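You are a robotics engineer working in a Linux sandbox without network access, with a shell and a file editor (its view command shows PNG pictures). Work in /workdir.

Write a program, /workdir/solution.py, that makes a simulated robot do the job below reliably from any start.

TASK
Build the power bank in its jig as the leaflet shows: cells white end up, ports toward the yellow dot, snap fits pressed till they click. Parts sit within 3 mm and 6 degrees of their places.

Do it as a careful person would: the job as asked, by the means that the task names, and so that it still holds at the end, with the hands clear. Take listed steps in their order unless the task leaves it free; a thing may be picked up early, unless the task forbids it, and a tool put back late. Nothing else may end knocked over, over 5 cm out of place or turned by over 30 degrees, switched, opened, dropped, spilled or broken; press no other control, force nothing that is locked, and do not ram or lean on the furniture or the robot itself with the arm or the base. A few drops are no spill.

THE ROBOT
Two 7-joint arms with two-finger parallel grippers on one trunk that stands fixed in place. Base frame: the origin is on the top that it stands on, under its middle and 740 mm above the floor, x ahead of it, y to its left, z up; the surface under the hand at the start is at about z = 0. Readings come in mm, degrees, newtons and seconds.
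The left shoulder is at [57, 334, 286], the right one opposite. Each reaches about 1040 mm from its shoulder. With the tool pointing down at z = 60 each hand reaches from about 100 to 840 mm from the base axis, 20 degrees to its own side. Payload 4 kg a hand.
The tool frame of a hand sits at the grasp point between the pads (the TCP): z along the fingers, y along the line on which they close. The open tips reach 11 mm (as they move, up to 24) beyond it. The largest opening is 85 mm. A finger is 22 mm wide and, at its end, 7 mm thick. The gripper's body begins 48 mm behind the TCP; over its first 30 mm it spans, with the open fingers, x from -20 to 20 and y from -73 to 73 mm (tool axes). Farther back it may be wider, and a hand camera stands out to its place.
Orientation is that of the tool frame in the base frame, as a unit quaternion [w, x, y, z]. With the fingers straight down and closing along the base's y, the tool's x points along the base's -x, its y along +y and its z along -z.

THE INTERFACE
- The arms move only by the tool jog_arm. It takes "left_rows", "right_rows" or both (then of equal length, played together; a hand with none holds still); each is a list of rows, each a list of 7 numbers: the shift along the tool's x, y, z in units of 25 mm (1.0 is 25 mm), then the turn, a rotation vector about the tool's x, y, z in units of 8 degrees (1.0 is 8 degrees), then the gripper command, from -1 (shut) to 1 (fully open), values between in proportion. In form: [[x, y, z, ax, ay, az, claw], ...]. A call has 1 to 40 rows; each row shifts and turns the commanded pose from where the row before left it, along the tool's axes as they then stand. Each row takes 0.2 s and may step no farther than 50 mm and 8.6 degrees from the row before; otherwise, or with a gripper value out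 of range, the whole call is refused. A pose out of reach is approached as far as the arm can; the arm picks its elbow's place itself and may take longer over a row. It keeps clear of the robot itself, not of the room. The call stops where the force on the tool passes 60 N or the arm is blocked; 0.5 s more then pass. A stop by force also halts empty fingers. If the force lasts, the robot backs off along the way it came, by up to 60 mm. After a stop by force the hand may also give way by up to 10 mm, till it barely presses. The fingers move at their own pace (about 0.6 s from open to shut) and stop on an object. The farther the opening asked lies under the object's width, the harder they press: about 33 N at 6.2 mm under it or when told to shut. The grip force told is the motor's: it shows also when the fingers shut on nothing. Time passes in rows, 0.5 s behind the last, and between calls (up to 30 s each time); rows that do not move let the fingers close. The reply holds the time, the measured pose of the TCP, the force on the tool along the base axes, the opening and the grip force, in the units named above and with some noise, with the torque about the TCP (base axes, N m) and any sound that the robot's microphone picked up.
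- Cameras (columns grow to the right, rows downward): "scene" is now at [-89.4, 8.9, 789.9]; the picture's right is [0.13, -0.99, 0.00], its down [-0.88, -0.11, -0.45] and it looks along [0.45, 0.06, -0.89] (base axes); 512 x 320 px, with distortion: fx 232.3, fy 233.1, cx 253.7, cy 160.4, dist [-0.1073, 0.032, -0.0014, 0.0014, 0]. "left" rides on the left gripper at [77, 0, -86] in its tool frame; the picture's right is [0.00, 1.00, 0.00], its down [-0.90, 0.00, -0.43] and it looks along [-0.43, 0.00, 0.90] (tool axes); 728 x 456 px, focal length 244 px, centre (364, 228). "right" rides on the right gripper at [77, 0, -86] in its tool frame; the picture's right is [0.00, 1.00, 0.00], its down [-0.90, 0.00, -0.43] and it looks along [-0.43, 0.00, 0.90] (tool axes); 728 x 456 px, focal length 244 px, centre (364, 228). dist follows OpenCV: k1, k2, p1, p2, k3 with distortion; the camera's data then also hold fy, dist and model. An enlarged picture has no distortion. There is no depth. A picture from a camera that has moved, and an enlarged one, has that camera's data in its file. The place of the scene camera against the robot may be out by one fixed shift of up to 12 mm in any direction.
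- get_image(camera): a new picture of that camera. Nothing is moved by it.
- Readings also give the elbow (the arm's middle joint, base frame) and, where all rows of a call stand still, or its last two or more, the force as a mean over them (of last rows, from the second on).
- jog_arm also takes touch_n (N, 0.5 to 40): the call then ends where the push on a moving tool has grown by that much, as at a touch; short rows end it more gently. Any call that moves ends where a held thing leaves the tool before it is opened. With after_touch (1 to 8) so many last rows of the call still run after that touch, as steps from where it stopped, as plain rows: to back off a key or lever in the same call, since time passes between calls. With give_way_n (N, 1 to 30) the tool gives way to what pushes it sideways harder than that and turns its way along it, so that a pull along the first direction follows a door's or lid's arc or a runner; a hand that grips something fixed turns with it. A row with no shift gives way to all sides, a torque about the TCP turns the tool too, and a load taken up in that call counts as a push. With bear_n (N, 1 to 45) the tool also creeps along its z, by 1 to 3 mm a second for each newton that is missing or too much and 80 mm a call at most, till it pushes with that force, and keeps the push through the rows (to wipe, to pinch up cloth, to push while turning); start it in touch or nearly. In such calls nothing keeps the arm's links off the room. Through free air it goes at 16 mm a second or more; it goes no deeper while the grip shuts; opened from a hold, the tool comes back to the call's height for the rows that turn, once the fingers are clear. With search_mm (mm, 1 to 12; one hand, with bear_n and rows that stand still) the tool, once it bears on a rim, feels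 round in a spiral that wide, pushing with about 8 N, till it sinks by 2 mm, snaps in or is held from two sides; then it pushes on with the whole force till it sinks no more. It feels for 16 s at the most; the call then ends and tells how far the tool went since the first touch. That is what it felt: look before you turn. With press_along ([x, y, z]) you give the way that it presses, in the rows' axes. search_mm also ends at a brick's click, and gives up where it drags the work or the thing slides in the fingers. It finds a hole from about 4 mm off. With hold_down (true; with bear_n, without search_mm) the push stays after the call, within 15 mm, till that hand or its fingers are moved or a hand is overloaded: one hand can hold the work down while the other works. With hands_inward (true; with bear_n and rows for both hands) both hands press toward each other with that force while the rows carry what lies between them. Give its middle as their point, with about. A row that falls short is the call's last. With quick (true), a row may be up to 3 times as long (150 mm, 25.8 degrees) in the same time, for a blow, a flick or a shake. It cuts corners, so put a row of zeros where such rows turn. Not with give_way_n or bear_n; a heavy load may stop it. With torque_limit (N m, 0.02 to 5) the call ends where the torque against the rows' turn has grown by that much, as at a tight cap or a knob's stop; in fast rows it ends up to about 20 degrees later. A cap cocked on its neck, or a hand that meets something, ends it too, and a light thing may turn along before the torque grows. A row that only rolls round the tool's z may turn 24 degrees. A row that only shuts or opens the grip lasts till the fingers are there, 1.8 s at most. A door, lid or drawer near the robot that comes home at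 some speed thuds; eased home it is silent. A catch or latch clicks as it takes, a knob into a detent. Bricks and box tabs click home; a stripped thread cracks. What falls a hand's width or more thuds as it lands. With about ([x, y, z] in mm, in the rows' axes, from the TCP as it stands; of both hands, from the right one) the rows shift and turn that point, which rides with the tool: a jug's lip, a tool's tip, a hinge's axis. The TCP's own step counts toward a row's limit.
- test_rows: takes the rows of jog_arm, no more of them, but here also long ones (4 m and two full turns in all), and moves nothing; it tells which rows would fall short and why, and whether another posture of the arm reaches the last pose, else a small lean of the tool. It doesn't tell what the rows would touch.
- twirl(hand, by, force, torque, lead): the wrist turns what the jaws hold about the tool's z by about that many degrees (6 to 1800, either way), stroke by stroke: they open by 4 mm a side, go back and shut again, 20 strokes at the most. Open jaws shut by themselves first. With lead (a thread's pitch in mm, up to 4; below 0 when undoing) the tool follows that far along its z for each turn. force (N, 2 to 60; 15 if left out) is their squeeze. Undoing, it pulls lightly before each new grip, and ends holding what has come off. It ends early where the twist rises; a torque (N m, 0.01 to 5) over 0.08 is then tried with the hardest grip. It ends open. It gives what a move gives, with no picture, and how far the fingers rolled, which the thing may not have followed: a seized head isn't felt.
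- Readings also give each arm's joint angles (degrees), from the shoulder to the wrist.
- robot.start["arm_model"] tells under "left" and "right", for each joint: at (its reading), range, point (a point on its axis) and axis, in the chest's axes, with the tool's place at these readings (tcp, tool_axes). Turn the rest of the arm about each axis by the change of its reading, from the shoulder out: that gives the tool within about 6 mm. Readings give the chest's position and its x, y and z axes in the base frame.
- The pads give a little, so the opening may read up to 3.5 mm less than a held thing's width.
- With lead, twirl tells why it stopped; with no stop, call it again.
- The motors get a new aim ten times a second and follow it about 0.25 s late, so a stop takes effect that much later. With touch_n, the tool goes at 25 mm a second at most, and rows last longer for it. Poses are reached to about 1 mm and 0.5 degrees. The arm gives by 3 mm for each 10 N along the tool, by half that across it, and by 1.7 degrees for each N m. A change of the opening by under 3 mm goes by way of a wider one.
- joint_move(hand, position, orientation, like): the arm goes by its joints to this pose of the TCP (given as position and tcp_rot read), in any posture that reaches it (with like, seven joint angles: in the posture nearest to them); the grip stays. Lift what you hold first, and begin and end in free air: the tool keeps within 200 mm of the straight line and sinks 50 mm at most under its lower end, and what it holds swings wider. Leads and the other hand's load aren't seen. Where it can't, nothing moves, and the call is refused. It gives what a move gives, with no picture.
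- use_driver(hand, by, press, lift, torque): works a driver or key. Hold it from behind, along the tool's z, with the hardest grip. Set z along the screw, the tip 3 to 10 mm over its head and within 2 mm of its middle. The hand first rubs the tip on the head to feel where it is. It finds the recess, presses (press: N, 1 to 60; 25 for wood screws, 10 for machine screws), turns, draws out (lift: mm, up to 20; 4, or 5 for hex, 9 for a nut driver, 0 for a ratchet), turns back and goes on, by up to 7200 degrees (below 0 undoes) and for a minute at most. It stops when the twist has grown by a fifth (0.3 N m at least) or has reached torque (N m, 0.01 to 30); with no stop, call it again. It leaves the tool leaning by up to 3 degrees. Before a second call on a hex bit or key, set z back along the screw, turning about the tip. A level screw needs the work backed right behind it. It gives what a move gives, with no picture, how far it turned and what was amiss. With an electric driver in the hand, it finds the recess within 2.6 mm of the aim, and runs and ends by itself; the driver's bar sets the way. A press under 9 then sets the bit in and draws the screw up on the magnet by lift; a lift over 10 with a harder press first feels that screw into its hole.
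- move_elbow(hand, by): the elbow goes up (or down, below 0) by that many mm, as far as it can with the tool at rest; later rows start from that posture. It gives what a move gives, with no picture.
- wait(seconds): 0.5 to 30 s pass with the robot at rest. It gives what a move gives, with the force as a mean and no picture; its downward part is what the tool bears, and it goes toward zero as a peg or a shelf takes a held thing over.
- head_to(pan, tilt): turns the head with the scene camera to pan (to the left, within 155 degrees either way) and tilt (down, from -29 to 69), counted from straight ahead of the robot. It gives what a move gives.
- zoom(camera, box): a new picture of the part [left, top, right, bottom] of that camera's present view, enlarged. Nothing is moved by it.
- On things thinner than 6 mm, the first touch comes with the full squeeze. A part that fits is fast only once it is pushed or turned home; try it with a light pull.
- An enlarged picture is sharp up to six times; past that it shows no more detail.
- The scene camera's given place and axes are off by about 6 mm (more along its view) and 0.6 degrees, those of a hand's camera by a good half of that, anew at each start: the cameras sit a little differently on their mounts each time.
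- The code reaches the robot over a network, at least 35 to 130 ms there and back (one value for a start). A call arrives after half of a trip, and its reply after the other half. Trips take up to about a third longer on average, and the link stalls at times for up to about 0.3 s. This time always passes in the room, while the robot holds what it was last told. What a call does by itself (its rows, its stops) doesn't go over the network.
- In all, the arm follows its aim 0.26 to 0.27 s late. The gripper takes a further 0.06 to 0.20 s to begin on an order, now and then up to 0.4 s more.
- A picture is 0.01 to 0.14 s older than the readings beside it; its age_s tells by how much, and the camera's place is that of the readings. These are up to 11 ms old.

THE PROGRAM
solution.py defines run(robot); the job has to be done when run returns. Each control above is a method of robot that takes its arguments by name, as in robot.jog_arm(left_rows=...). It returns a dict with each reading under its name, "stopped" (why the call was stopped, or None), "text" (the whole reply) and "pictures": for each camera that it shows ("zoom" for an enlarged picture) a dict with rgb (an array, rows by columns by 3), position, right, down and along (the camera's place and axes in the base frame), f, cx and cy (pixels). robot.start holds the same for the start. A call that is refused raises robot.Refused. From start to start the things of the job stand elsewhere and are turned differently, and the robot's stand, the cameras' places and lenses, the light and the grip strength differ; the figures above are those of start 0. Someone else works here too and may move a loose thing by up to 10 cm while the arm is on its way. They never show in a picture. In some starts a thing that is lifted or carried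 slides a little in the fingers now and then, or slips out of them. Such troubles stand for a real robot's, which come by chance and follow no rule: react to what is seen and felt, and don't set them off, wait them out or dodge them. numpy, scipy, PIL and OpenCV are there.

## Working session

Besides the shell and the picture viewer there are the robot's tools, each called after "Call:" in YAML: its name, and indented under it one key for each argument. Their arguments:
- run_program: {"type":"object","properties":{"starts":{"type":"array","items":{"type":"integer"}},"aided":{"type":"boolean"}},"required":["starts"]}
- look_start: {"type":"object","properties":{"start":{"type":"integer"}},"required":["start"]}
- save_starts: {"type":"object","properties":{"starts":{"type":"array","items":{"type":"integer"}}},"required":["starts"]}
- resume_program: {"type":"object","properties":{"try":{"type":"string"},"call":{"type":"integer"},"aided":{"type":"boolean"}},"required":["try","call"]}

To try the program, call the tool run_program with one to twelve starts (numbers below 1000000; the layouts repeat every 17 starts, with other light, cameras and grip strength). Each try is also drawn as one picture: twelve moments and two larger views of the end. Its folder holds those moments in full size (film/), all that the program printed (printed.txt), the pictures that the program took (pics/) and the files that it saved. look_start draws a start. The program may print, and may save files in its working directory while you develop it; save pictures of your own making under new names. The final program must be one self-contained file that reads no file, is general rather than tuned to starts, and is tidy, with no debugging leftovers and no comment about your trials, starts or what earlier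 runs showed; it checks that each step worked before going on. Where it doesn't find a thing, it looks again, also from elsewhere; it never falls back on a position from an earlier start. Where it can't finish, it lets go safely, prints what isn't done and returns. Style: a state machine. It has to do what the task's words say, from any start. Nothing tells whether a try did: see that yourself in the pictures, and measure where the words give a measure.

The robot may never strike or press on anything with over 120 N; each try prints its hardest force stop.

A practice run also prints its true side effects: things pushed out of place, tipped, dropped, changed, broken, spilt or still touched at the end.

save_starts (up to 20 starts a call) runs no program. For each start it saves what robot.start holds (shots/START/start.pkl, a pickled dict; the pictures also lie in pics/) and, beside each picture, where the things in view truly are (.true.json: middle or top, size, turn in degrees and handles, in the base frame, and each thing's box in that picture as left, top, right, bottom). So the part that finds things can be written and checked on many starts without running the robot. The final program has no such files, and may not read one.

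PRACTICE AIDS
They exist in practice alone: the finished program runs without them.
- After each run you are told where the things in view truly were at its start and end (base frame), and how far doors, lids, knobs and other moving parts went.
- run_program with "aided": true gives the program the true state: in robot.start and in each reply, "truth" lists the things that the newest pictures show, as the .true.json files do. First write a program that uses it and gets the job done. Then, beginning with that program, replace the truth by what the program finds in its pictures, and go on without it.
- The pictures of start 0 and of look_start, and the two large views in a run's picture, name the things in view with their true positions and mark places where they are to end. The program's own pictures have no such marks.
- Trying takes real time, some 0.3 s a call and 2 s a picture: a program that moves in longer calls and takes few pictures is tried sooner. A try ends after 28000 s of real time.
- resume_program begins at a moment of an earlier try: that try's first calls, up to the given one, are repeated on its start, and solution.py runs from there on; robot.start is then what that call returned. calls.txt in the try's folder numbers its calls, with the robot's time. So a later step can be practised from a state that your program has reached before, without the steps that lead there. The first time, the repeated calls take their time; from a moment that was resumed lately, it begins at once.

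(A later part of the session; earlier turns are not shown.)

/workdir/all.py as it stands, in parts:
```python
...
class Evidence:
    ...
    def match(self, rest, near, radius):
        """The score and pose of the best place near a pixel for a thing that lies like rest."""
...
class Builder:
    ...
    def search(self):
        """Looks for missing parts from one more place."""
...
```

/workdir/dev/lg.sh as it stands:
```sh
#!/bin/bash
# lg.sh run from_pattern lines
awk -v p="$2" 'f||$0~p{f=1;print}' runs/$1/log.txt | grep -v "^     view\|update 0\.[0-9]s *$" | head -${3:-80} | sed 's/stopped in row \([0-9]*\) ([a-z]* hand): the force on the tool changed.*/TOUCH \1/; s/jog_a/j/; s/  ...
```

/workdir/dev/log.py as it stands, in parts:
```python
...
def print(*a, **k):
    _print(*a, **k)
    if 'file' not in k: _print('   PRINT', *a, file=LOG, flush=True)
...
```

```bash
cd /workdir; cat dev/exp1.py; cat runs/027_start89/printed.txt | head -80; cat dev/bias.py
```

```text
def run(robot):
    np.set_printoptions(precision=2, suppress=True, linewidth=200)
    b = Builder(robot); arm = b.arms[1]
    def err(tag):
        D = arm.now[:3, 3] - arm.aim[:3, 3]; print(tag, D, rotvec(arm.now @ inv(arm.aim)))
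    T = tool_down(380, -70, 200, -90); arm.opening = 20; arm.set_fingers(20)
    arm.fly(T); err('fly'); arm.rest(); err(' rest'); arm.rest(2); err(' rest')
    for k in range(3):
        arm.feel(shift(z=-12) @ T, 4, 5); err('feel12'); arm.rest(); err(' rest')
        arm.feel(shift(z=-15) @ T, 3, 1.3); err('feel3'); arm.rest(); err(' rest')
        arm.feel(shift(z=-18) @ T, 3, 1.3); err('feel3')
        arm.feel(shift(z=-21) @ T, 3, 1.3); err('feel3')
        arm.jog([[0] * 6 + [arm.claw]]); err('zero')
        arm.jog([[0] * 6 + [arm.claw]]); err('zero')
        arm.aim_at(shift(z=-21) @ T); err('joint'); arm.rest(); err(' rest')
        arm.aim_at(shift(z=-21) @ T); err('joint')
        arm.aim_at(shift(z=-23) @ T); err('joint2')
        arm.aim_at(shift(z=-25) @ T); err('joint2')
        arm.aim_at(shift(0.5, 0, -25) @ T); err('jointx')
        arm.follow([shift(1.0, 0, -25) @ T]); err('jogx')
        arm.follow([shift(1.0, 0.5, -25) @ T]); err('jogy')
        arm.follow([T], 25); err('back')
    for k in range(12): arm.rest(); err('r')
    print(arm.call('wait', seconds=0.5)['text'])
fly [-0.3 -0.4 -0.1] [-0.08  0.08 -0.  ]
 rest [-0.3 -0.4  0. ] [-0.08  0.08 -0.  ]
 rest [-0.3 -0.4  0. ] [-0.08  0.08 -0.  ]
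feel12 [ 0.6 -1.3 -0.1] [-0.08  0.08 -0.  ]
 rest [ 0.6 -1.2  0.2] [-0.08  0.08 -0.  ]
feel3 [ 0.4 -0.3 -0.5] [-0.08  0.08 -0.  ]
 rest [ 0.4 -0.3 -0.4] [-0.08  0.08 -0.  ]
feel3 [ 0.4 -0.2  0.1] [-0.08  0.08 -0.  ]
feel3 [ 0.8  0.  -0.1] [-0.08  0.08 -0.  ]
zero [0.6 0.  0. ] [-0.08  0.08 -0.  ]
zero [ 0.6  0.  -0.1] [-0.08  0.08 -0.  ]
joint [ 0.6  0.  -0.1] [-0.08  0.08 -0.  ]
 rest [ 0.6  0.  -0.1] [-0.08  0.08 -0.  ]
joint [ 0.6  0.  -0.1] [-0.08  0.08 -0.  ]
joint2 [ 0.6 -0.1 -0.2] [-0.08  0.08 -0.  ]
joint2 [ 0.2 -0.1 -0.3] [-0.08  0.08 -0.  ]
jointx [-0.2  0.  -0.1] [-0.08  0.08 -0.  ]
jogx [ 0.4  0.  -0.2] [-0.08  0.08 -0.  ]
jogy [ 0.5 -0.2 -0.1] [-0.08  0.08 -0.  ]
back [-0.3  0.5  0.3] [ 0.    0.16 -0.  ]
feel12 [ 0.1  0.6 -0.8] [-0.08  0.08 -0.  ]
 rest [ 0.1  0.5 -0.4] [-0.08  0.08 -0.  ]
feel3 [-0.2  0.3 -0.2] [-0.08  0.08 -0.  ]
 rest [-0.1  0.4 -0.1] [-0.08  0.08 -0.  ]
feel3 [-0.1  0.2 -0.3] [-0.08  0.08 -0.  ]
feel3 [-0.1 -0.6  0.1] [-0.08  0.08 -0.  ]
zero [0.  0.2 0.4] [-0.08  0.08 -0.  ]
zero [0.  0.1 0.4] [-0.08  0.08 -0.  ]
joint [-0.1  0.2  0.4] [-0.08  0.08 -0.  ]
 rest [-0.1  0.2  0.4] [-0.08  0.08 -0.  ]
joint [0.  0.2 0.4] [-0.08  0.08 -0.  ]
joint2 [0.  0.3 0. ] [-0.08  0.08 -0.  ]
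joint2 [-0.2  0.3  0.3] [-0.08  0.08 -0.  ]
jointx [-0.7  0.4  0.3] [-0.08  0.08 -0.  ]
jogx [ 0.1  0.  -0.9] [-0.08  0.08 -0.  ]
jogy [ 0.  -0.5 -0.7] [-0.08  0.08 -0.  ]
back [-0.3  0.1  0.4] [ 0.  0. -0.]
feel12 [-0.1  0.4 -0.9] [-0.08  0.08 -0.  ]
 rest [-0.1  0.4 -0.5] [-0.08  0.08 -0.  ]
feel3 [-0.2  0.3 -0.7] [-0.08  0.08 -0.  ]
 rest [-0.1  0.4 -0.5] [-0.08  0.08 -0.  ]
feel3 [-0.1  0.2  0.2] [-0.08  0.08 -0.  ]
feel3 [-0.1  0.3 -0.4] [-0.08  0.08 -0.  ]
zero [-0.1  0.3 -0.1] [-0.08  0.08 -0.  ]
zero [-0.1  0.2 -0.2] [-0.08  0.08 -0.  ]
joint [-0.1  0.3 -0.2] [-0.08  0.08 -0.  ]
 rest [-0.1  0.3 -0.2] [-0.08  0.08 -0.  ]
joint [-0.1  0.2 -0.2] [-0.08  0.08 -0.  ]
joint2 [ 0.   0.5 -0.3] [-0.08  0.08 -0.  ]
joint2 [-0.3  0.3  0.6] [-0.08  0.08 -0.  ]
jointx [0.1 0.  0.2] [-0.08  0.08 -0.  ]
jogx [-0.5  0.1  0.3] [-0.08  0.08 -0.  ]
jogy [-0.5 -0.5 -0.9] [-0.08  0.08 -0.  ]
back [-0.2 -0.4  0. ] [ 0.  0. -0.]
r [-0.3 -0.3 -0.4] [-0.08  0.08 -0.  ]
r [-0.3 -0.3 -0.3] [-0.08  0.08 -0.  ]
r [-0.3 -0.3 -0.4] [-0.08  0.08 -0.  ]
r [-0.3 -0.3 -0.4] [-0.08  0.08 -0.  ]
r [-0.3 -0.3 -0.4] [-0.08  0.08 -0.  ]
r [-0.3 -0.3 -0.4] [-0.08  0.08 -0.  ]
r [-0.3 -0.3 -0.4] [-0.08  0.08 -0.  ]
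r [-0.3 -0.3 -0.4] [-0.08  0.08 -0.  ]
r [-0.3 -0.3 -0.4] [-0.08  0.08 -0.  ]
r [-0.3 -0.3 -0.4] [-0.08  0.08 -0.  ]
r [-0.3 -0.3 -0.4] [-0.08  0.08 -0.  ]
r [-0.3 -0.3 -0.4] [-0.08  0.08 -0.  ]
time: 83.5
left_position: [455.9, 59.4, 277.7]
left_tcp_rot: [0.0, 0.0, 1.0, 0.0]
left_force: [0.2, 0.1, 0.7]
left_mean force: [0.06, -0.21, 0.05]
left_moment: [0.02, 0.01, 0.0]
left_gripper_width: 85.2
left_grip_force: 0.0
left_joint angles: [23.8, 25.8, -16.3, 79.8, 7.2, 75.4, 139.6]
left_elbow: [227.3, 263.2, 664.4]
right_position: [379.7, -70.3, 199.6]
right_tcp_rot: [0.0, 0.707, 0.707, -0.001]
right_force: [-0.2, 0.5, 0.1]
right_mean force: [0.12, -0.16, 0.0]
import re,glob,sys,collections,numpy as np
np.set_printoptions(precision=2,suppress=True)
byk=collections.defaultdict(list)
for f in sorted(sum([glob.glob('/workdir/runs/%s*/log.txt'%p) for p in sys.argv[1:]],[])):
    L=open(f).read().split('\n');rows=collections.defaultdict(list);side='?';state=''
    for i,l in enumerate(L):
        m=re.match(r'     #\d+ [\d.]+ ([lr]) ',l)
        if m: side=m[1]
        if re.match('[A-Z_]+ ',l): state=l.split()[0]
        m=re.match(r'   truly off \[(.*?)\] from grip \[(.*?)\] tilt (\d+)',l)
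        if m and 'held case' in L[i+1] and state=='CARRY' and int(m[3])<4:
            k=re.search(r'held case \d+ (.*) moved',L[i+1])[1];v=np.array((m[1]+' '+m[2]).split(),float)
            if abs(v).max()<3: rows[side].append(v);byk[k].append(v)
    print(f.split('/')[3],*[f'{s} n={len(v)} {np.mean(v,0)}' for s,v in sorted(rows.items())])
for k,v in byk.items(): print('%-18s'%k,len(v),np.mean(v,0),np.std(v,0))
```

```bash
cd /workdir; for r in runs/02[0-6]_*; do echo "== $r: $(grep -c '^INSERT' $r/log.txt) inserts; $(grep PRINT $r/log.txt | sed 's/   PRINT //' | grep -v 'not where it was seen' | cut -c1-70 | uniq -c | head -8 | tr '\n' '|' | sed 's/  */ /g')"; done | cut -c1-420; cd dev; python3 bias.py 025 026
```

```text
== runs/021_start42: 17 inserts;  1 DETOUR: stopped in row 19 (right hand): the held thing left the tool; | 1 The power bank is built.|
== runs/021_start44: 7 inserts;  66 CHOOSE: the left arm has no clear way| 1 CHOOSE: the left arm fell short by 143 mm and 11 degrees| 1 CARRY: stopped in row 10 (right hand): the held thing left the tool; t| 1 dev time cap|
== runs/021_start45: 1 inserts;  67 CHOOSE: the left arm has no clear way| 1 CHOOSE: the left arm fell short by 149 mm and 11 degrees|
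== runs/021_start46: 16 inserts;  1 TAKE: the fingers did not shut on the top cap| 2 CARRY: DEV drop| 1 The power bank is built.|
== runs/021_start47: 13 inserts;  2 CARRY: DEV drop|
== runs/021_start48: 11 inserts; 
== runs/021_start49: 17 inserts;  1 INSERT: the bottom cap stops 3.0 mm short of its seat| 3 CARRY: DEV drop| 1 The power bank is built.|
== runs/021_start50: 9 inserts;  1 CARRY: DEV drop| 1 INSERT: the bottom cap stops 5.6 mm short of its seat| 1 INSERT: the bottom cap stops 5.3 mm short of its seat| 1 CARRY: stopped in row 8 (left hand): the held thing left the tool; the| 1 INSERT: the bottom cap stops 20.2 mm short of its seat| 1 INSERT: the bottom cap stops 20.1 mm short of its seat| 1 INSERT: the bottom cap stops 6.1 mm short of its seat| 1 CARRY
== runs/023_start51: 0 inserts;  1 HAND_OVER: stopped in row 16 (right hand): the arm was blocked (upper | 1 HAND_OVER: stopped in row 3 (right hand): the arm was blocked; the com| 1 stopped in row 4 (right hand): the arm was blocked; the commanded pose| 3 HAND_OVER: stopped in row 3 (right hand): the arm was blocked (upper a| 3 HAND_OVER: stopped in row 3 (right hand): the arm was blocked; the com| 1 HAND_OVER: stop
== runs/023_start52: 0 inserts;  1 SURVEY: the left arm fell short by 12 mm and 9 degrees| 1 SURVEY: the left arm fell short by 15 mm and 11 degrees| 1 SURVEY: the left arm fell short by 17 mm and 12 degrees| 1 Not built in: dust stopper, red cell holder, cell, charge board, torch|
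== runs/023_start53: 13 inserts;  1 CARRY: the cell left the fingers| 1 CARRY: DEV drop| 1 DETOUR: stopped in row 3 (left hand): the held thing left the tool; th| 1 CHOOSE: stopped in row 15 (right hand): the arm was blocked (upper arm| 1 CHOOSE: stopped in row 4 (right hand): the arm was blocked (upper arm | 6 CHOOSE: stopped in row 5 (right hand): the arm was blocked (upper arm | 2 CHOOSE: stopped in row 5 (right h
== runs/023_start54: 11 inserts;  1 CHOOSE: stopped in row 13 (right hand): the arm was blocked (upper arm| 1 CHOOSE: stopped (right hand): the arm was blocked (upper arm on someth| 1 CHOOSE: stopped in row 13 (right hand): the arm was blocked (upper arm| 2 CHOOSE: stopped in row 5 (right hand): the arm was blocked (upper arm | 1 Not built in: torch reflector, sleeve, top cap, torch lens, button, du|
== runs/023_start55: 0 inserts;  1 SURVEY: the right arm fell short by 28 mm and 49 degrees| 1 SURVEY: the right arm fell short by 19 mm and 31 degrees| 1 SURVEY: the right arm fell short by 19 mm and 35 degrees| 1 Not built in: black cell holder, torch reflector, cell, top cap, dust |
== runs/023_start56: 0 inserts;  1 SURVEY: the left arm fell short by 18 mm and 12 degrees| 1 SURVEY: the left arm fell short by 7 mm and 5 degrees| 1 SURVEY: the left arm fell short by 8 mm and 6 degrees| 1 Not built in: charge board, dust stopper, bottom cap, cell, red cell h|
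== runs/023_start61: 9 inserts;  1 CARRY: DEV drop| 1 Not built in: charge board, torch reflector, sleeve, top cap, torch le|
== runs/023_start62: 0 inserts;  5 CARRY: DEV drop| 2 TAKE: the fingers met something at the dust stopper| 2 CARRY: DEV drop| 1 CHOOSE: stopped in row 9 (left hand): the force on the tool passed its| 1 CHOOSE: the left arm fell short by 110 mm and 1 degrees| 1 CHOOSE: stopped in row 2 (left hand): the held thing left the tool; th| 1 CARRY: DEV drop| 1 dev time cap|
== runs/024_start52:  inserts; 
== runs/025_start68: 17 inserts;  1 The power bank is built.|
== runs/025_start69: 18 inserts;  1 INSERT: the cell stops 17.4 mm short of its seat| 1 The power bank is built.|
== runs/025_start70: 11 inserts;  1 INSERT: the cell stops 6.9 mm short of its seat| 1 Not built in: torch reflector, sleeve, top cap, torch lens, button, du|
== runs/025_start71: 16 inserts;  1 DETOUR: joint_move was refused: it found no way there; nothing moved| 4 DETOUR: the right arm cannot go on from here| 7 DETOUR: joint_move was refused: it found no way there; nothing moved| 1 DETOUR: the right arm cannot go on from here| 3 DETOUR: there is no free spot for the dust stopper| 1 DETOUR: joint_move was refused: it found no way there; nothing moved| 1 DETOUR: the right 
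== runs/025_start75: 17 inserts;  1 The power bank is built.|
== runs/025_start77: 17 inserts;  1 TAKE: the fingers did not shut on the red cell holder| 1 CARRY: stopped in row 1 (left hand): the held thing left the tool; the| 1 CARRY: stopped (left hand): the held thing left the tool; the commande| 1 The power bank is built.|
== runs/025_start78: 17 inserts;  3 CHOOSE: joint_move was refused: it found no way there; nothing moved| 1 DETOUR: joint_move was refused: it found no way there; nothing moved| 1 The power bank is built.|
== runs/025_start80: 17 inserts;  1 The power bank is built.|
== runs/026_start87: 18 inserts;  1 INSERT: the cell stops 6.9 mm short of its seat| 1 TAKE: the fingers did not shut on the top cap| 1 The power bank is built.|
== runs/026_start88: 17 inserts;  1 The power bank is built.|
== runs/026_start89: 58 inserts;  1 INSERT: the torch lens stops 4.1 mm short of its seat| 1 INSERT: the dust stopper stops 9.6 mm short of its seat| 1 INSERT: the dust stopper stops 5.0 mm short of its seat| 2 INSERT: the dust stopper stops 6.7 mm short of its seat| 1 INSERT: the dust stopper stops 3.1 mm short of its seat| 36 INSERT: the dust stopper does not meet its seat| 1 Not built in: dust stopper.|
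== runs/026_start90: 17 inserts;  1 The power bank is built.|
== runs/026_start91: 34 inserts;  1 INSERT: the cell stops 4.3 mm short of its seat| 1 INSERT: the cell stops 3.5 mm short of its seat| 1 INSERT: the cell stops 29.9 mm short of its seat| 19 INSERT: the cell does not meet its seat| 1 INSERT: stopped (left hand): the held thing left the tool; the command| 1 WITHDRAW: stopped (left hand): the held thing left the tool; the comma| 1 Not built in: cell, cell, red cell hol
== runs/026_start95: 12 inserts;  1 CARRY: stopped (right hand): the held thing left the tool; the command| 1 DETOUR: stopped (right hand): the held thing left the tool; the comman| 1 Not built in: top cap, torch lens, button, dust stopper, dust stopper.|
025_start68 l n=9 [-0.5  -0.13 -0.04 -0.61  0.09  0.05] r n=8 [-0.21  0.2  -0.17 -0.14  0.06  0.03]
025_start69 l n=12 [-0.55 -0.1  -0.33 -0.59  0.19  0.14] r n=5 [-1.03  0.18 -0.49 -0.67 -0.12 -0.  ]
025_start70 l n=7 [-0.78 -0.09 -0.41 -0.62 -0.   -0.08] r n=4 [-0.45  0.34 -0.11 -0.07  0.04  0.28]
025_start71 l n=14 [-0.41  0.42 -0.42 -0.4   0.1  -0.22] r n=2 [-1.   -0.09  0.1  -1.    0.01  0.4 ]
025_start75 l n=7 [-0.6  -0.49  0.08 -0.49 -0.13  0.3 ] r n=10 [-0.16 -0.28 -0.17 -0.2  -0.05 -0.01]
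025_start77 l n=12 [ 0.03 -0.24 -0.2  -0.01 -0.   -0.  ] r n=3 [-0.39  0.25 -0.18 -0.14  0.24 -0.23]
025_start78 l n=8 [-0.36 -0.43  0.11 -0.53 -0.07  0.14] r n=9 [-0.6  -0.42 -0.03 -0.56 -0.04  0.14]
025_start80 l n=5 [-0.35 -0.3  -0.09 -0.58 -0.07  0.33] r n=11 [-0.41 -0.26 -0.28 -0.27  0.06  0.15]
026_start87 l n=10 [-0.71 -0.11 -0.14 -0.77  0.04  0.17] r n=7 [-0.63 -0.42 -0.35 -0.6  -0.1   0.03]
026_start88 l n=13 [-0.28  0.23 -0.11 -0.17 -0.08 -0.12] r n=4 [-0.79 -0.26  0.17 -0.19 -0.21  0.4 ]
026_start89 l n=8 [-0.28 -0.61 -0.34 -0.42  0.    0.32] r n=45 [-0.57 -0.25  0.19 -0.56 -0.21  0.21]
026_start90 l n=6 [-0.65 -0.08 -0.34 -0.5   0.08 -0.3 ] r n=10 [-0.15 -0.01  0.01 -0.08  0.01  0.25]
026_start91 l n=26 [-0.6  -0.1  -0.17 -0.56 -0.06 -0.06] r n=5 [-0.68  0.02  0.32 -0.33  0.05  0.45]
026_start95 l n=2 [ 0.31 -0.04  0.08  0.17  0.24  0.22] r n=10 [-0.44 -0.47 -0.12 -0.49 -0.18  0.19]
bottom cap         14 [-0.15 -0.07 -0.57 -0.05  0.04  0.37] [0.46 0.43 0.33 0.43 0.34 0.49]
black cell holder  13 [-0.42 -0.13 -0.11 -0.34  0.05  0.41] [0.26 0.38 0.32 0.21 0.24 0.72]
cell               110 [-0.45 -0.14 -0.12 -0.46 -0.01 -0.01] [0.44 0.36 0.38 0.49 0.27 0.67]
red cell holder    13 [-0.63 -0.06 -0.46 -0.54  0.19 -0.03] [0.42 0.43 0.62 0.63 0.3  0.4 ]
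charge board       13 [-0.7  -0.31 -0.13 -0.37 -0.12  0.21] [0.35 0.35 0.48 0.59 0.32 0.66]
torch reflector    12 [-0.82 -0.14  0.17 -0.66 -0.07  0.17] [0.37 0.37 0.7  0.33 0.36 0.7 ]
sleeve             12 [-0.09 -0.17 -0.53 -0.24 -0.12  0.19] [0.34 0.51 0.47 0.48 0.28 0.28]
top cap            11 [-0.22 -0.13 -0.17 -0.23 -0.03  0.14] [0.26 0.38 0.33 0.59 0.25 0.4 ]
torch lens         11 [-0.69  0.03 -0.01 -0.6   0.09 -0.01] [0.43 0.35 0.42 0.39 0.2  0.42]
button             11 [-0.55 -0.19 -0.06 -0.34 -0.15 -0.06] [0.45 0.38 0.38 0.4  0.31 0.38]
dust stopper       52 [-0.52 -0.18  0.17 -0.52 -0.16  0.16] [0.41 0.34 0.48 0.41 0.36 0.47]grep: runs/024_start52/log.txt: No such file or directory
grep: runs/024_start52/log.txt: No such file or directory
```

```bash
cd /workdir; cat > dev/pst.py <<'E'
import re,glob,sys,collections,numpy as np
ins=collections.defaultdict(list);prs=collections.defaultdict(list)
for f in sorted(sum([glob.glob('/workdir/runs/%s*/log.txt'%p) for p in sys.argv[1:]],[])):
    blocks=re.split(r'\n(?=[A-Z_]+ )',open(f).read());goal=None;n=collections.Counter()
    for b in blocks:
        m=re.search(r'tool z ([\d.]+)',b)
        if m: goal=float(m[1])
        h=re.match(r'(INSERT|PRESS) (.*?)@(\d+)',b)
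        if not h: continue
        n[h[0]]+=1
        if n[h[0]]>3: continue
        calls=[(l,float(re.search(r'\[ *[-\d.]+ +[-\d.]+ +([-\d.]+) *\] w',l)[1])) for l in b.split('\n') if re.match(r' +#\d+ [\d.]+ [lr] ',l)]
        if h[1]=='INSERT':
            ins[h[2]].append('/'.join('%.1f%s'%(z-goal,'s'*('snap' in l)+'P'*('pop' in l)) for l,z in calls if "'touch_n': 3" in l or 'bear_n' in l))
        else:
            m=re.search(r'press home z ([\d.]+)',b)
            if m: prs[h[2]].append('/'.join('%.1f%s'%(z-float(m[1]),'s'*('snap' in l)+'P'*('pop' in l)) for l,z in calls if "'touch_n': 2" in l or 'bear_n' in l))
for k in ins: print(k,'INS',' '.join(ins[k][:40]));print('    PRESS',' '.join(prs[k]))
E
python3 dev/pst.py 025 026
```

```text
bottom cap INS 0.9 0.3 1.4 0.9 3.2/0.9 0.5 0.2 0.4 0.7 0.4 3.4/-0.3 3.6/0.5 0.8 0.4
    PRESS 1.4/-0.5s 1.4/-0.3s 1.4/-0.2s 1.4/-0.4s 1.3/-0.4s 1.3/-0.4s 1.4/-0.1s 1.5/-0.2s 1.4/-0.2s 1.4/-0.3s 1.4/-0.2s 1.3/-0.2s 1.5/-0.2s
black cell holder INS 0.1s -0.4s -0.2s -0.3s -0.3s -0.3s -0.1s 1.1 -0.3s -0.2s 0.7s 0.3s 0.6s -0.2s
    PRESS 0.7s/-0.2
cell INS 0.2 0.2 0.8 0.0 0.2 0.3 -0.1 -0.5 0.0 18.1/17.5 0.1 0.2 -0.1 0.1 -0.0 -0.0 -0.6 0.2 16.5/7.1 16.8/7.4/1.8P 0.2 -0.1 0.3 0.2 -0.1 -1.0 0.0 17.0/0.1 17.2/0.3 0.1 0.2 -0.0 0.1 17.8/-0.0 0.0 0.3 0.9 0.3 0.3 0.4
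    PRESS 
red cell holder INS -0.1 -0.7 -0.9 -0.3 -0.2 -0.3 0.1 -0.7 -1.0 -0.8 0.3 0.4 0.1
    PRESS 0.1/0.0 -0.2/-0.3 -0.1/-0.2 0.0/-0.1 -0.1/-0.2 -0.1/-0.2 0.0/-0.1 0.1/0.0 -0.1/-0.2 0.0/-0.1 1.3/1.2/1.2/1.1 -0.2/-0.3 -0.1/0.1
charge board INS -0.0s 0.1s -0.2s -0.3s -0.0s 0.5s 0.3s -0.1s -0.1s -0.0s 1.8s -0.3s -0.2s
    PRESS 
torch reflector INS 0.4s -0.2s -0.3s -0.1s 0.1s 0.2s -0.1s -0.5s 1.5s 1.1s 0.1s 0.1s
    PRESS 
sleeve INS 0.9 -0.9s -0.1s -0.7s -0.2s -0.3s 0.6 -0.8s -0.3s 0.8s -0.7s 3.6/-0.5s
    PRESS 0.7/-1.0s 0.6s/-0.8
top cap INS 1.3 0.8 2.5/1.0 1.3 1.2 1.3 1.1 0.9 1.2 2.5/2.2 1.4
    PRESS 1.5s/1.4 1.5/0.3s 1.3s/1.2 1.5s/1.4 1.5/0.1s 1.3s/1.2 1.6s/1.5 1.6s/1.5 2.7s/2.4P/2.5/2.4/2.6/1.0s 1.4/0.2s
torch lens INS 1.1s -0.2s 1.5s 1.4s -0.1s 1.4 1.6 1.3s 1.8s 6.3/3.8 4.1/2.1/1.8P -0.2
    PRESS 1.5s/1.0 1.3s/0.9 1.2s/0.8 5.4/1.3s/2.5/0.3sP 0.1s/-0.2
button INS 0.8s -0.2s 1.7 1.1s -0.1s 1.1s 1.5s 1.2 1.4s 2.1s 0.3s
    PRESS 1.0s/0.8 1.2s/1.0
dust stopper INS 1.7s 1.6s -0.1s -0.1s 1.3s 1.2s 5.5/1.0s 0.3s 0.2s 5.8/1.4s 5.7/1.2s 1.3 5.7/0.3s 1.4s 7.1/1.0s 2.2s 1.4s 9.7/9.4 9.2/3.2s 8.7/5.0 8.7/5.0/6.5P 5.7/4.8/6.3 0.1s 0.1s
    PRESS 1.3s/0.6 1.6s/0.3
```

```bash
cd /workdir; dev/lg.sh 026_start95 "^CARRY top cap" 175 190
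```

```text
CARRY top cap@5 t=795
 #439 796.5 r j n=1 [ 370.1 -533.8 62.3] w 27.5 F [ 0.6 -0.5 0. ] 
 #440 797.6 r joint n=0 [ 371.5 -531.1 61.8] w 0.0 F [-0.2 -0.6 1.5] stopped (right hand): the held thing left the tool; the commanded pose is now the measured one ('E', [240.0, -452.0, 645.
 PRINT CARRY: stopped (right hand): the held thing left the tool; the commanded pose is now the measured one
 #441 799.1 r j n=2 [ 371.3 -531.5 61.8] w 36.7 F [ 0.2 0.1 -0.6] 
 #442 800.5 r j n=4 [ 370.1 -532.2 101.5] w 36.7 F [ 0.3 -0.1 -0.7] 
SEARCH top cap@5 t=800
 #443 801.7 r j n=1 [ 370.7 -532.4 127.4] w 36.7 F [ 0.6 -0.4 0.4] 
 #444 812.0 r joint n=0 [ 369.6 -602.9 199.7] w 36.7 F [-0.7 0.8 -1.5] ('Q', [-42, 21, -1, 102, 0, 57, 131])
 + top cap [ 330.9 -532.4 5. ] yaw -93.0 s 0.92 TRUE [331.0, -532.0, 5.0] yaw 87.0 tilt 180 
CHOOSE top cap@5 t=813
 #447 815.6 r j n=1 [ 369.7 -602.8 199.7] w 39.9 F [0.5 0.4 0.5] 
 #448 825.6 r joint n=0 [ 285.8 -530.1 126.2] w 39.9 F [ 0. -0.2 -0.2] ('Q', [-40, 16, 3, 128, -2, 36, -50])
 #450 826.5 r j n=1 [ 285.8 -530.1 124.2] w 39.9 F [ 0.4 -0.5 -0.6] 
 grasp right top cap [ 330.9 -532.4 5. ] yaw -93.0 s 0.92 tool [ 330.88 -532.4 27.8 ] yaw 87 lean -0 open 40 w 27.9 detours 0 cost 9
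EXAMINE top cap@5 t=826
 update 1.1s 
 #453 829.9 r j n=3 [ 331.6 -532. 72.8] w 39.9 F [-0.8 1.5 -0.5] 
 measure case 47 top cap [ 330.9 -532.4 5. ] yaw -93.0 s 0.92 -> top cap [ 330.7 -532. 5. ] yaw -92.9 tilt 180.0 lvl 0.0 s 0.87 12.1s TRUE [331.0, -532.0, 5.0] yaw 87.0 tilt 180
CHOOSE top cap@5 t=831
 #456 841.1 r j n=2 [ 329.8 -533.5 125.9] w 39.9 F [-0.3 -0.2 -0.4] 
 #457 842.3 r joint n=0 [ 283.8 -560. 126.2] w 39.9 F [-0.3 -0.7 0.5] ('Q', [-46, 18, 0, 125, 0, 37, -46])
 #459 843.2 r j n=1 [ 283.9 -559.7 124.2] w 39.9 F [ 0. 0.5 -0.1] 
 grasp right top cap [ 330.7 -532. 5. ] yaw -92.9 tilt 180.0 lvl 0.0 s 0.87 tool [ 329.15 -561.98 24.5 ] yaw 87 lean -0 open 40 w 27.9 detours 3 cost 622
EXAMINE top cap@5 t=843
 update 1.0s 
 #462 846.6 r j n=3 [ 328.7 -561.2 74. ] w 39.9 F [-0.7 0.7 -0.2] 
 measure case 49 top cap [ 330.7 -532. 5. ] yaw -92.9 tilt 180.0 lvl 0.0 s 0.87 -> top cap [ 330.8 -532. 5. ] yaw -93.0 tilt 180.0 lvl 0.0 s 0.89 12.4s TRUE [331.0, -532.0, 5.0] yaw 87.0 til
CHOOSE top cap@5 t=848
 grasp right top cap [ 330.8 -532. 5. ] yaw -93.0 tilt 180.0 lvl 0.0 s 0.89 tool [ 329.26 -562.01 24.5 ] yaw 87 lean -0 open 40 w 27.9 detours 3 cost 581
TAKE top cap@5 t=848
 #465 858.3 r j n=1 [ 329.3 -561.6 73.9] w 39.9 F [ 0.4 0.4 -1.3] 
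 #466 859.3 r j n=2 [ 331.1 -562.6 40.9] w 39.9 F [ 0.3 -1. -0.1] 
 #467 860.2 r joint n=0 [ 329.2 -561.8 40.5] w 39.9 F [ 0.3 -0.6 -0.4] ('Q', [-40, 33, 1, 123, -1, 24, -51])
 #468 862.1 r j n=6 {'t': 5} [ 328.6 -561.8 24.5] w 39.9 F [ 0.2 0.5 -0.5] 
 #469 863.3 r j n=2 [ 329. -561.8 24.6] w 27.8 F [-0.3 1. -0.2] 
 #470 864.5 r j n=3 {'t': 8} [ 329.2 -563. 39.2] w 27.8 F [-1.4 -1.1 0. ] 
CARRY top cap@5 t=864
HAND_OVER top cap@5 t=864
 #471 866.0 l j n=1 [459.9 330.2 340.3] w 47.9 F [ 0.5 -0.1 -0.3] 
 #472 867.0 l joint n=0 [459.9 330.2 340.3] w 47.9 F [0. 0.3 0.7] ('Q', [2, 12, 3, 87, -1, 81, 91])
 #473 867.8 l j n=1 [459.9 330.2 340.3] w 47.9 F [ 0.5 0.2 -0.2] 
 #474 869.2 r j n=1 [ 329.7 -563.1 66.3] w 27.8 F [-0.2 0.4 0.3] 
 #475 870.7 r joint n=0 [ 343.1 -474.3 72.4] w 27.8 F [ 0.3 -0.9 -0.5] ('Q', [-34, 30, 1, 120, -13, 40, -44])
 #476 872.0 r joint n=0 [ 358.2 -403.4 75.4] w 27.8 F [ 0. -1.1 -0.3] ('Q', [-30, 33, 1, 119, -23, 47, -37])
 #477 873.2 r joint n=0 [ 363.8 -378.9 113.5] w 27.8 F [-0.2 0.4 -0.7] ('Q', [-29, 29, 0, 117, -24, 54, -39])
 #478 874.7 r joint n=0 [ 387.9 -281.7 175. ] w 27.8 F [ 0.2 -0.1 -0.5] ('Q', [-22, 28, 0, 114, -36, 67, -34])
 #479 876.7 r joint n=0 [ 429. -148.6 174.4] w 27.8 F [1.7 0.3 0. ] ('Q', [-13, 40, -1, 114, -61, 71, -13])
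 #480 878.7 r joint n=0 [465.2 -60. 162.8] w 27.8 F [ 0.4 0. -0.1] ('Q', [-6, 55, -1, 111, -80, 80, 10])
 #481 880.0 r joint n=0 [471.9 -45.2 264.6] w 27.8 F [ 0.3 -0.8 0. ] ('Q', [-3, 44, 1, 112, -83, 86, 2])
 #482 881.3 r joint n=0 [485. -19.6 264.2] w 27.8 F [-0.3 -0.2 -0.9] ('Q', [-1, 49, -1, 111, -89, 89, 10])
 truly off [ 0.52 -0.34 -0.63] from grip [ 0.1 -0.02 -0.21] tilt 90
 held case 50 top cap moved [-0.4 0.29 0.57] [ 0. -0.29 -0.06] support 0.89 n 235 2.9s
 #485 885.7 r j n=1 [484.9 -19.4 264.3] w 27.8 F [-0.4 -0.2 -0.2] 
 #486 887.9 r joint n=0 [470.4 -20.2 259.7] w 27.8 F [ 0. 0.1 -0.5] ('Q', [0, 49, 1, 114, -90, 90, -17])
 truly off [-0.32 -0.1 -0.84] from grip [-0.33 0.02 -0.91] tilt 91
 held case 51 top cap moved [-0. 0.2 -0.02] [ 0. -0.09 0.14] support 0.90 n 233 4.1s
 #489 892.6 r j n=1 [470.5 -20.3 259.6] w 27.8 F [-0.5 0.4 -0.1] 
 #490 893.9 r joint n=0 [465.3 -21.9 259.8] w 27.8 F [ 0.4 -1.5 -0.8] ('Q', [0, 49, 0, 115, -90, 90, -26])
 #491 895.0 r joint n=0 [462.7 -20.9 214.7] w 27.8 F [-0.2 -0.4 -0.2] ('Q', [0, 55, 0, 114, -90, 90, -25])
 #492 896.4 r joint n=0 [460.7 -20.7 264.1] w 27.8 F [ 0.1 -1.4 0. ] ('Q', [0, 48, 0, 116, -90, 89, -36])
 #493 897.7 r joint n=0 [455.5 -20.8 263.8] w 27.8 F [ 0.7 -0.1 -0.6] ('Q', [0, 48, 0, 117, -90, 89, -45])
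 truly off [ 0.13 0.07 -0.5 ] from grip [ 0.14 0.01 -0.52] tilt 91
 held case 52 top cap moved [ 0. -0.05 -0.1 ] [0. 0.17 0.03] support 0.85 n 234 2.5s
 #496 902.3 r j n=1 [455.6 -20.7 263.8] w 27.8 F [ 0.3 -0.2 -0.1] 
 #497 903.8 r joint n=0 [447.7 -21.2 263.4] w 27.8 F [-0.5 0.1 -0.9] ('Q', [-1, 47, -1, 118, -90, 89, -33])
 #498 905.2 r joint n=0 [444.1 -21. 222.5] w 27.8 F [-0.3 -0.4 0.1] ('Q', [0, 53, 0, 118, -90, 90, -22])
 #499 907.3 r joint n=0 [430.3 -20.6 218. ] w 27.8 F [-0.7 -0.4 0.1] ('Q', [0, 54, 0, 121, -90, 90, 3])
 #500 908.5 r joint n=0 [422.7 -20. 263.9] w 27.8 F [-0.3 -0.4 -0.6] ('Q', [0, 47, -1, 123, -90, 89, 9])
 #501 909.9 r joint n=0 [415.1 -19.6 264.1] w 27.8 F [-1.7 -0.1 -0.5] ('Q', [-1, 46, -1, 125, -90, 89, 21])
 truly off [ 0.03 -0.24 -0.66] from grip [-0.02 -0.29 -0.48] tilt 90
 held case 53 top cap moved [-0.04 -0.12 0.22] [ 0. -0.08 -0.14] support 0.92 n 235 3.1s
 #504 914.5 r j n=1 [415.2 -19.6 264. ] w 27.8 F [ 0.1 -0.1 0.2] 
 #505 915.9 r joint n=0 [422.8 -21.2 263.8] w 27.8 F [ 0.3 0.4 -0.8] ('Q', [-1, 47, -1, 123, -90, 89, 9])
 #506 917.1 r joint n=0 [430.1 -21.2 217.6] w 27.8 F [-0.5 -0.3 0.9] ('Q', [-1, 54, -1, 121, -90, 89, 3])
 #507 919.2 r joint n=0 [444.3 -20.3 222.9] w 27.8 F [-0.8 -0.2 -0.1] ('Q', [0, 54, 0, 118, -90, 90, -22])
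 #508 920.5 r joint n=0 [448. -20.8 264.1] w 27.8 F [ 0.1 -0.4 0.5] ('Q', [-1, 48, 0, 118, -90, 90, -34])
 #509 922.0 r joint n=0 [455.3 -19.8 264.1] w 27.8 F [ 0.7 -0.2 -0.3] ('Q', [0, 48, -1, 117, -90, 89, -46])
 truly off [ 0.32 -0.33 -0.28] from grip [ 0.32 -0.25 -0.43] tilt 90
 held case 54 top cap moved [ 0.01 0.15 -0.14] [ 0. -0.01 0.13] support 0.85 n 234 2.5s
 #512 926.8 r j n=1 [455.3 -19.8 264.1] w 27.8 F [-1. -0.3 0.4] 
 #513 928.4 r joint n=0 [457.1 -21.2 263.5] w 27.8 F [-0.1 -0.6 0.6] ('Q', [-1, 48, -1, 116, -89, 89, -32])
 #514 929.9 r joint n=0 [458.7 -20.6 215.1] w 27.8 F [-0.3 0.1 -0.8] ('Q', [0, 55, 0, 115, -90, 90, -19])
 #515 931.8 r joint n=0 [463.1 -21. 204.5] w 27.8 F [ 0. 0.8 -0.3] ('Q', [0, 57, 0, 114, -90, 90, 3])
 #516 933.1 r joint n=0 [463.6 -20.9 174.7] w 27.8 F [ 0.4 0.2 -0.7] ('Q', [-1, 61, -1, 112, -89, 89, 12])
 #517 936.4 r joint n=0 [472.2 -20.8 171.5] w 27.8 F [ 0.5 0. -0.6] ('Q', [-1, 62, -1, 111, -90, 89, 60])
 #518 940.0 r joint n=0 [480.7 -20.3 138.4] w 27.8 F [ 0.3 -0.8 0. ] ('Q', [-1, 67, -2, 107, -90, 89, 116])
 #519 941.2 r joint n=0 [481.7 -20.1 126.8] w 27.8 F [-0.6 1.1 -0.2] ('Q', [0, 69, 0, 106, -90, 91, 124])
 #520 943.2 r joint n=0 [482.2 -20. 316.6] w 27.8 F [-0.1 -0.1 0.5] ('Q', [-1, 42, -2, 112, -90, 89, 110])
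 #521 944.7 r joint n=0 [484.7 -20.9 316.3] w 27.8 F [-0.1 0. 1.2] ('Q', [-1, 43, -2, 111, -90, 89, 124])
 truly off [-0.02 0.14 -2.01] from grip [ 0.01 -0.03 -0.32] tilt 89
 held case 55 top cap moved [-0.06 -0.19 1.02] [ 0. 1.28 -0.05] support 0.92 n 239 2.4s
 #524 949.4 r j n=1 [484.7 -20.8 316.3] w 27.8 F [1. 0. 0.1] 
 #525 951.0 r joint n=0 [483.6 -22.6 316.5] w 27.8 F [-0.2 1.1 0.9] ('Q', [0, 43, 0, 112, -90, 91, 110])
 #526 952.9 r joint n=0 [483.2 -22. 137.4] w 27.8 F [-0.1 -0.6 -0.9] ('Q', [-1, 68, -1, 106, -89, 90, 122])
 #527 955.6 r joint n=0 [480.2 -21.7 162.1] w 27.8 F [ 0.1 -0.6 0. ] ('Q', [-1, 64, -2, 108, -89, 90, 85])
 #528 960.0 r joint n=0 [472.8 -21.2 171.6] w 27.8 F [-0.3 -0.1 -0.1] ('Q', [-2, 63, -2, 110, -89, 89, 14])
 #529 961.6 r joint n=0 [471.8 -20.9 259. ] w 27.8 F [ 0.3 -0.4 0.1] ('Q', [-1, 50, -1, 113, -90, 91, -2])
 #530 963.1 r joint n=0 [469.7 -20.8 259.1] w 27.8 F [-0.2 -0.5 -0.3] ('Q', [0, 50, 0, 114, -90, 91, -16])
 truly off [-0.41 -0.67 -1.02] from grip [-0.45 -0.52 -2.27] tilt 89
 held case 56 top cap moved [ 0.05 0.2 -0.71] [-0. -1.02 0.09] support 0.91 n 234 2.7s
 #533 967.7 r j n=1 [469.9 -21. 259.1] w 27.8 F [-0.3 0.8 0.4] 
 #534 969.3 r joint n=0 [469.9 -22.2 259.6] w 27.8 F [ 0.4 -0.1 -0.1] ('Q', [0, 50, 0, 114, -90, 91, -3])
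 #535 971.0 r joint n=0 [470.1 -22.2 170.9] w 27.8 F [-0.5 -0.3 -0.4] ('Q', [-1, 62, -1, 111, -90, 90, 14])
 #536 974.2 r joint n=0 [470.5 -21.4 175. ] w 27.8 F [ 0.5 -0.3 0.3] ('Q', [-1, 62, -1, 111, -89, 89, 62])
 #537 977.9 r joint n=0 [470.8 -21.2 138.3] w 27.8 F [0.3 0. 0.2] ('Q', [-1, 67, -2, 109, -89, 89, 120])
 #538 979.7 r joint n=0 [470.9 -21.3 156.2] w 27.8 F [-0.2 -0.2 -0.7] ('Q', [-2, 64, -2, 110, -89, 88, 140])
 #539 981.3 r joint n=0 [470. -20.6 155.8] w 27.8 F [0.5 0.1 0.3] ('Q', [-1, 65, -2, 110, -89, 89, 154])
 #540 983.1 r joint n=0 [469.7 -20.3 320.1] w 27.8 F [-0.9 -0.9 0.1] ('Q', [-1, 41, -2, 114, -90, 89, 141])
 #541 984.6 r joint n=0 [469.9 -20.3 320.4] w 27.8 F [ 0.1 0.1 -1.3] ('Q', [-2, 41, -2, 114, -90, 89, 155])
 truly off [-0.09 -0.27 -2.28] from grip [-0.2 -0.37 -1.04] tilt 90
 held case 57 top cap moved [-0.17 -0.08 0.88] [0. 0.7 0.04] support 0.94 n 239 2.7s
DETOUR top cap@5 t=986
 #544 998.9 r j n=1 [469.9 -20.3 320.5] w 27.8 F [ 0. -0.5 -0.3] 
 #545 1000.6 r joint n=0 [462.9 -40.1 320.1] w 27.8 F [ 0. -0.2 -0.3] ('Q', [-2, 36, 1, 112, -82, 87, 139])
 #546 1002.4 r joint n=0 [459.6 -50.9 136. ] w 22.1 F [-0.4 -0.2 -0.6] ('Q', [-3, 59, 1, 110, -82, 82, 156])
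 #547 1003.5 r joint n=0 [461. -52.5 147.3] w 0.0 F [ 1.3 -1.1 2.6] stopped (right hand): the held thing left the tool; the commanded pose is now the measured one ('E', [416.0, -356.0, 512.0
 PRINT DETOUR: stopped (right hand): the held thing left the tool; the commanded pose is now the measured one
 #548 1004.9 r j n=2 [459.9 -51.4 144.6] w 37.0 F [-0.5 0.3 0.2] 
 #549 1006.4 r j n=4 [458.4 -52.3 184.6] w 37.0 F [ 0.2 -0.3 0.2] 
SEARCH top cap@5 t=1006
 #550 1011.8 r joint n=0 [ 427.9 -109.1 199.5] w 37.0 F [-0.2 0.8 -0.3] ('Q', [27, 25, 0, 95, -6, 64, 67])
 #551 1012.9 r joint n=0 [ 450.7 -106.8 200.5] w 37.0 F [-0.2 -0.3 -0.5] ('Q', [30, 25, 0, 95, 0, 60, 60])
 update 3.3s 
 + top cap [455.3 26.6 5. ] yaw 85.5 s 0.57 TRUE [456.0, 28.0, 27.0] yaw -94.0 tilt 180 
CHOOSE top cap@5 t=1014
 #554 1020.8 r j n=1 [ 450.5 -106.8 200.4] w 40.1 F [-0.8 0. 0. ] 
 #555 1022.0 r joint n=0 [446.7 -72.7 192.6] w 40.1 F [ 0.5 0.4 -0.9] ('Q', [33, 27, 0, 93, 0, 60, 55])
 #556 1023.6 r joint n=0 [410.1 30.3 134. ] w 40.1 F [ 0. -0.5 -0.4] ('Q', [45, 36, -1, 90, 1, 54, 39])
 #558 1024.5 r j n=1 [410.5 29.7 123.7] w 40.1 F [-0.5 0.3 -0.3] 
 grasp right top cap [455.3 26.6 5. ] yaw 85.5 s 0.57 tool [455.33 26.6 27.8 ] yaw -95 lean -0 open 40 w 27.9 detours 0 cost 1215
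EXAMINE top cap@5 t=1024
 update 3.4s 
 + top cap [458.8 28.6 5. ] yaw 85.5 s 0.77 TRUE [456.0, 28.0, 27.0] yaw -94.0 tilt 180 
 - top cap [455.3 26.6 5. ] yaw 85.5 s 0.57
 #561 1028.3 r j n=3 [456.4 25.8 72.9] w 40.1 F [-0.8 0.2 -0.7] 
 measure case 60 top cap [458.8 28.6 5. ] yaw 85.5 s 0.77 -> top cap [459. 29.4 10.3] yaw 85.8 tilt 10.1 lvl 0.0 s 0.61 5.8s TRUE [456.0, 28.0, 27.0] yaw -94.0 tilt 180
 measure case 61 cell rack [461.5 54. 11. ] yaw 90.0 s 0.98 -> cell rack [459.1 56.1 11. ] yaw 89.9 s 0.52 1.6s 
CHOOSE top cap@5 t=1029
 #564 1038.7 r j n=2 [454.8 27. 125.6] w 40.1 F [-0.2 -0.1 0.3] 
 #565 1040.0 r joint n=0 [497.5 46. 146.3] w 40.1 F [-0.3 0.3 0. ] ('Q', [36, 41, -2, 78, -6, 56, 52])
 #566 1041.0 r joint n=0 [506.6 50. 147. ] w 40.1 F [-1. 0. -0.5] ('Q', [35, 41, -1, 78, -9, 55, 54])
 grasp right top cap [459. 29.4 10.3] yaw 85.8 tilt 10.1 lvl 0.0 s 0.80 tool [462.3 70.26 53.81] yaw -94 lean 10 open 40 w 27.9 detours 0 cost 115
EXAMINE top cap@5 t=1041
 update 2.8s 
 #570 1045.2 r j n=3 [462.9 61.8 96.6] w 40.1 F [-0.3 0.3 0.4] 
 measure case 63 top cap [459. 29.4 10.3] yaw 85.8 tilt 10.1 lvl 0.0 s 0.80 -> top cap [455.5 28.6 21.7] yaw 85.6 tilt 2.5 lvl 14.0 s 0.58 9.0s TRUE [456.0, 28.0, 27.0] yaw -94.0 tilt 180
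 measure case 64 cell rack [461.5 54. 11. ] yaw 90.0 s 0.98 -> cell rack [462.9 70.1 34.2] yaw 90.1 tilt 1.6 lvl 21.0 s 0.61 1.9s 
CHOOSE top cap@5 t=1046
SEARCH top cap@5 t=1046
 #573 1059.0 r j n=1 [463.5 61.6 127.4] w 40.1 F [ 0.3 -0.3 0.1] 
 #574 1061.5 r joint n=0 [ 335. -240.5 199.9] w 40.1 F [ 0.7 -0.1 0.8] ('Q', [18, 6, 0, 123, 0, 51, 72])
CHOOSE top cap@5 t=1062
SEARCH top cap@5 t=1062
 #577 1066.4 r j n=1 [ 335.3 -239.8 202.1] w 40.1 F [ 0.1 0.1 -0.1] 
 #578 1067.8 r joint n=0 [ 425.7 -240.6 200.9] w 40.1 F [-0.7 0.3 0. ] ('Q', [15, 16, 2, 108, -1, 55, 77])
 #579 1068.6 r j n=1 [ 425. -240.3 200.3] w 40.1 F [0.2 0.1 0.3] 
CHOOSE top cap@5 t=1070
SEARCH top cap@5 t=1070
 #582 1074.0 r j n=1 [ 425.8 -239.8 206.2] w 40.1 F [-0.1 0.4 0.1] 
 #583 1080.5 r joint n=0 [386.1 -47. 310. ] w 40.1 F [-0.5 0.6 -0.7] ('Q', [42, 17, 1, 86, 0, 77, -36])
 #584 1081.7 r joint n=0 [379.8 -36.8 310.1] w 40.1 F [ 0.5 -0.3 0.4] ('Q', [43, 17, 1, 85, 0, 78, -42])
 update 1.0s 
CHOOSE top cap@5 t=1083
SEARCH top cap@5 t=1083
 #587 1087.7 r j n=1 [379.9 -36. 312.6] w 40.1 F [-0.1 -0.2 -0.9] 
 #588 1098.3 r joint n=0 [ 250.6 -335. 293.4] w 40.1 F [-0.6 0. 0.4] ('Q', [2, -16, 3, 122, 1, 74, 150])
 #589 1099.1 r j n=1 [ 250.8 -334.9 289.6] w 40.1 F [ 0.2 -0.4 0.1] 
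CHOOSE top cap@5 t=1100
SEARCH top cap@5 t=1100
 #592 1104.2 r j n=1 [ 250.6 -334.9 297.7] w 40.1 F [ 0. -0.2 0. ] 
 #593 1106.8 r joint n=0 [ 520.6 -334.7 296.2] w 40.1 F [0. 0. 0.2] ('Q', [-2, 22, -1, 82, 1, 77, 150])
 #594 1107.7 r j n=1 [ 520.4 -335. 290. ] w 40.1 F [-0.7 0.5 -0.3] 
CHOOSE top cap@5 t=1109
SEARCH top cap@5 t=1109
```

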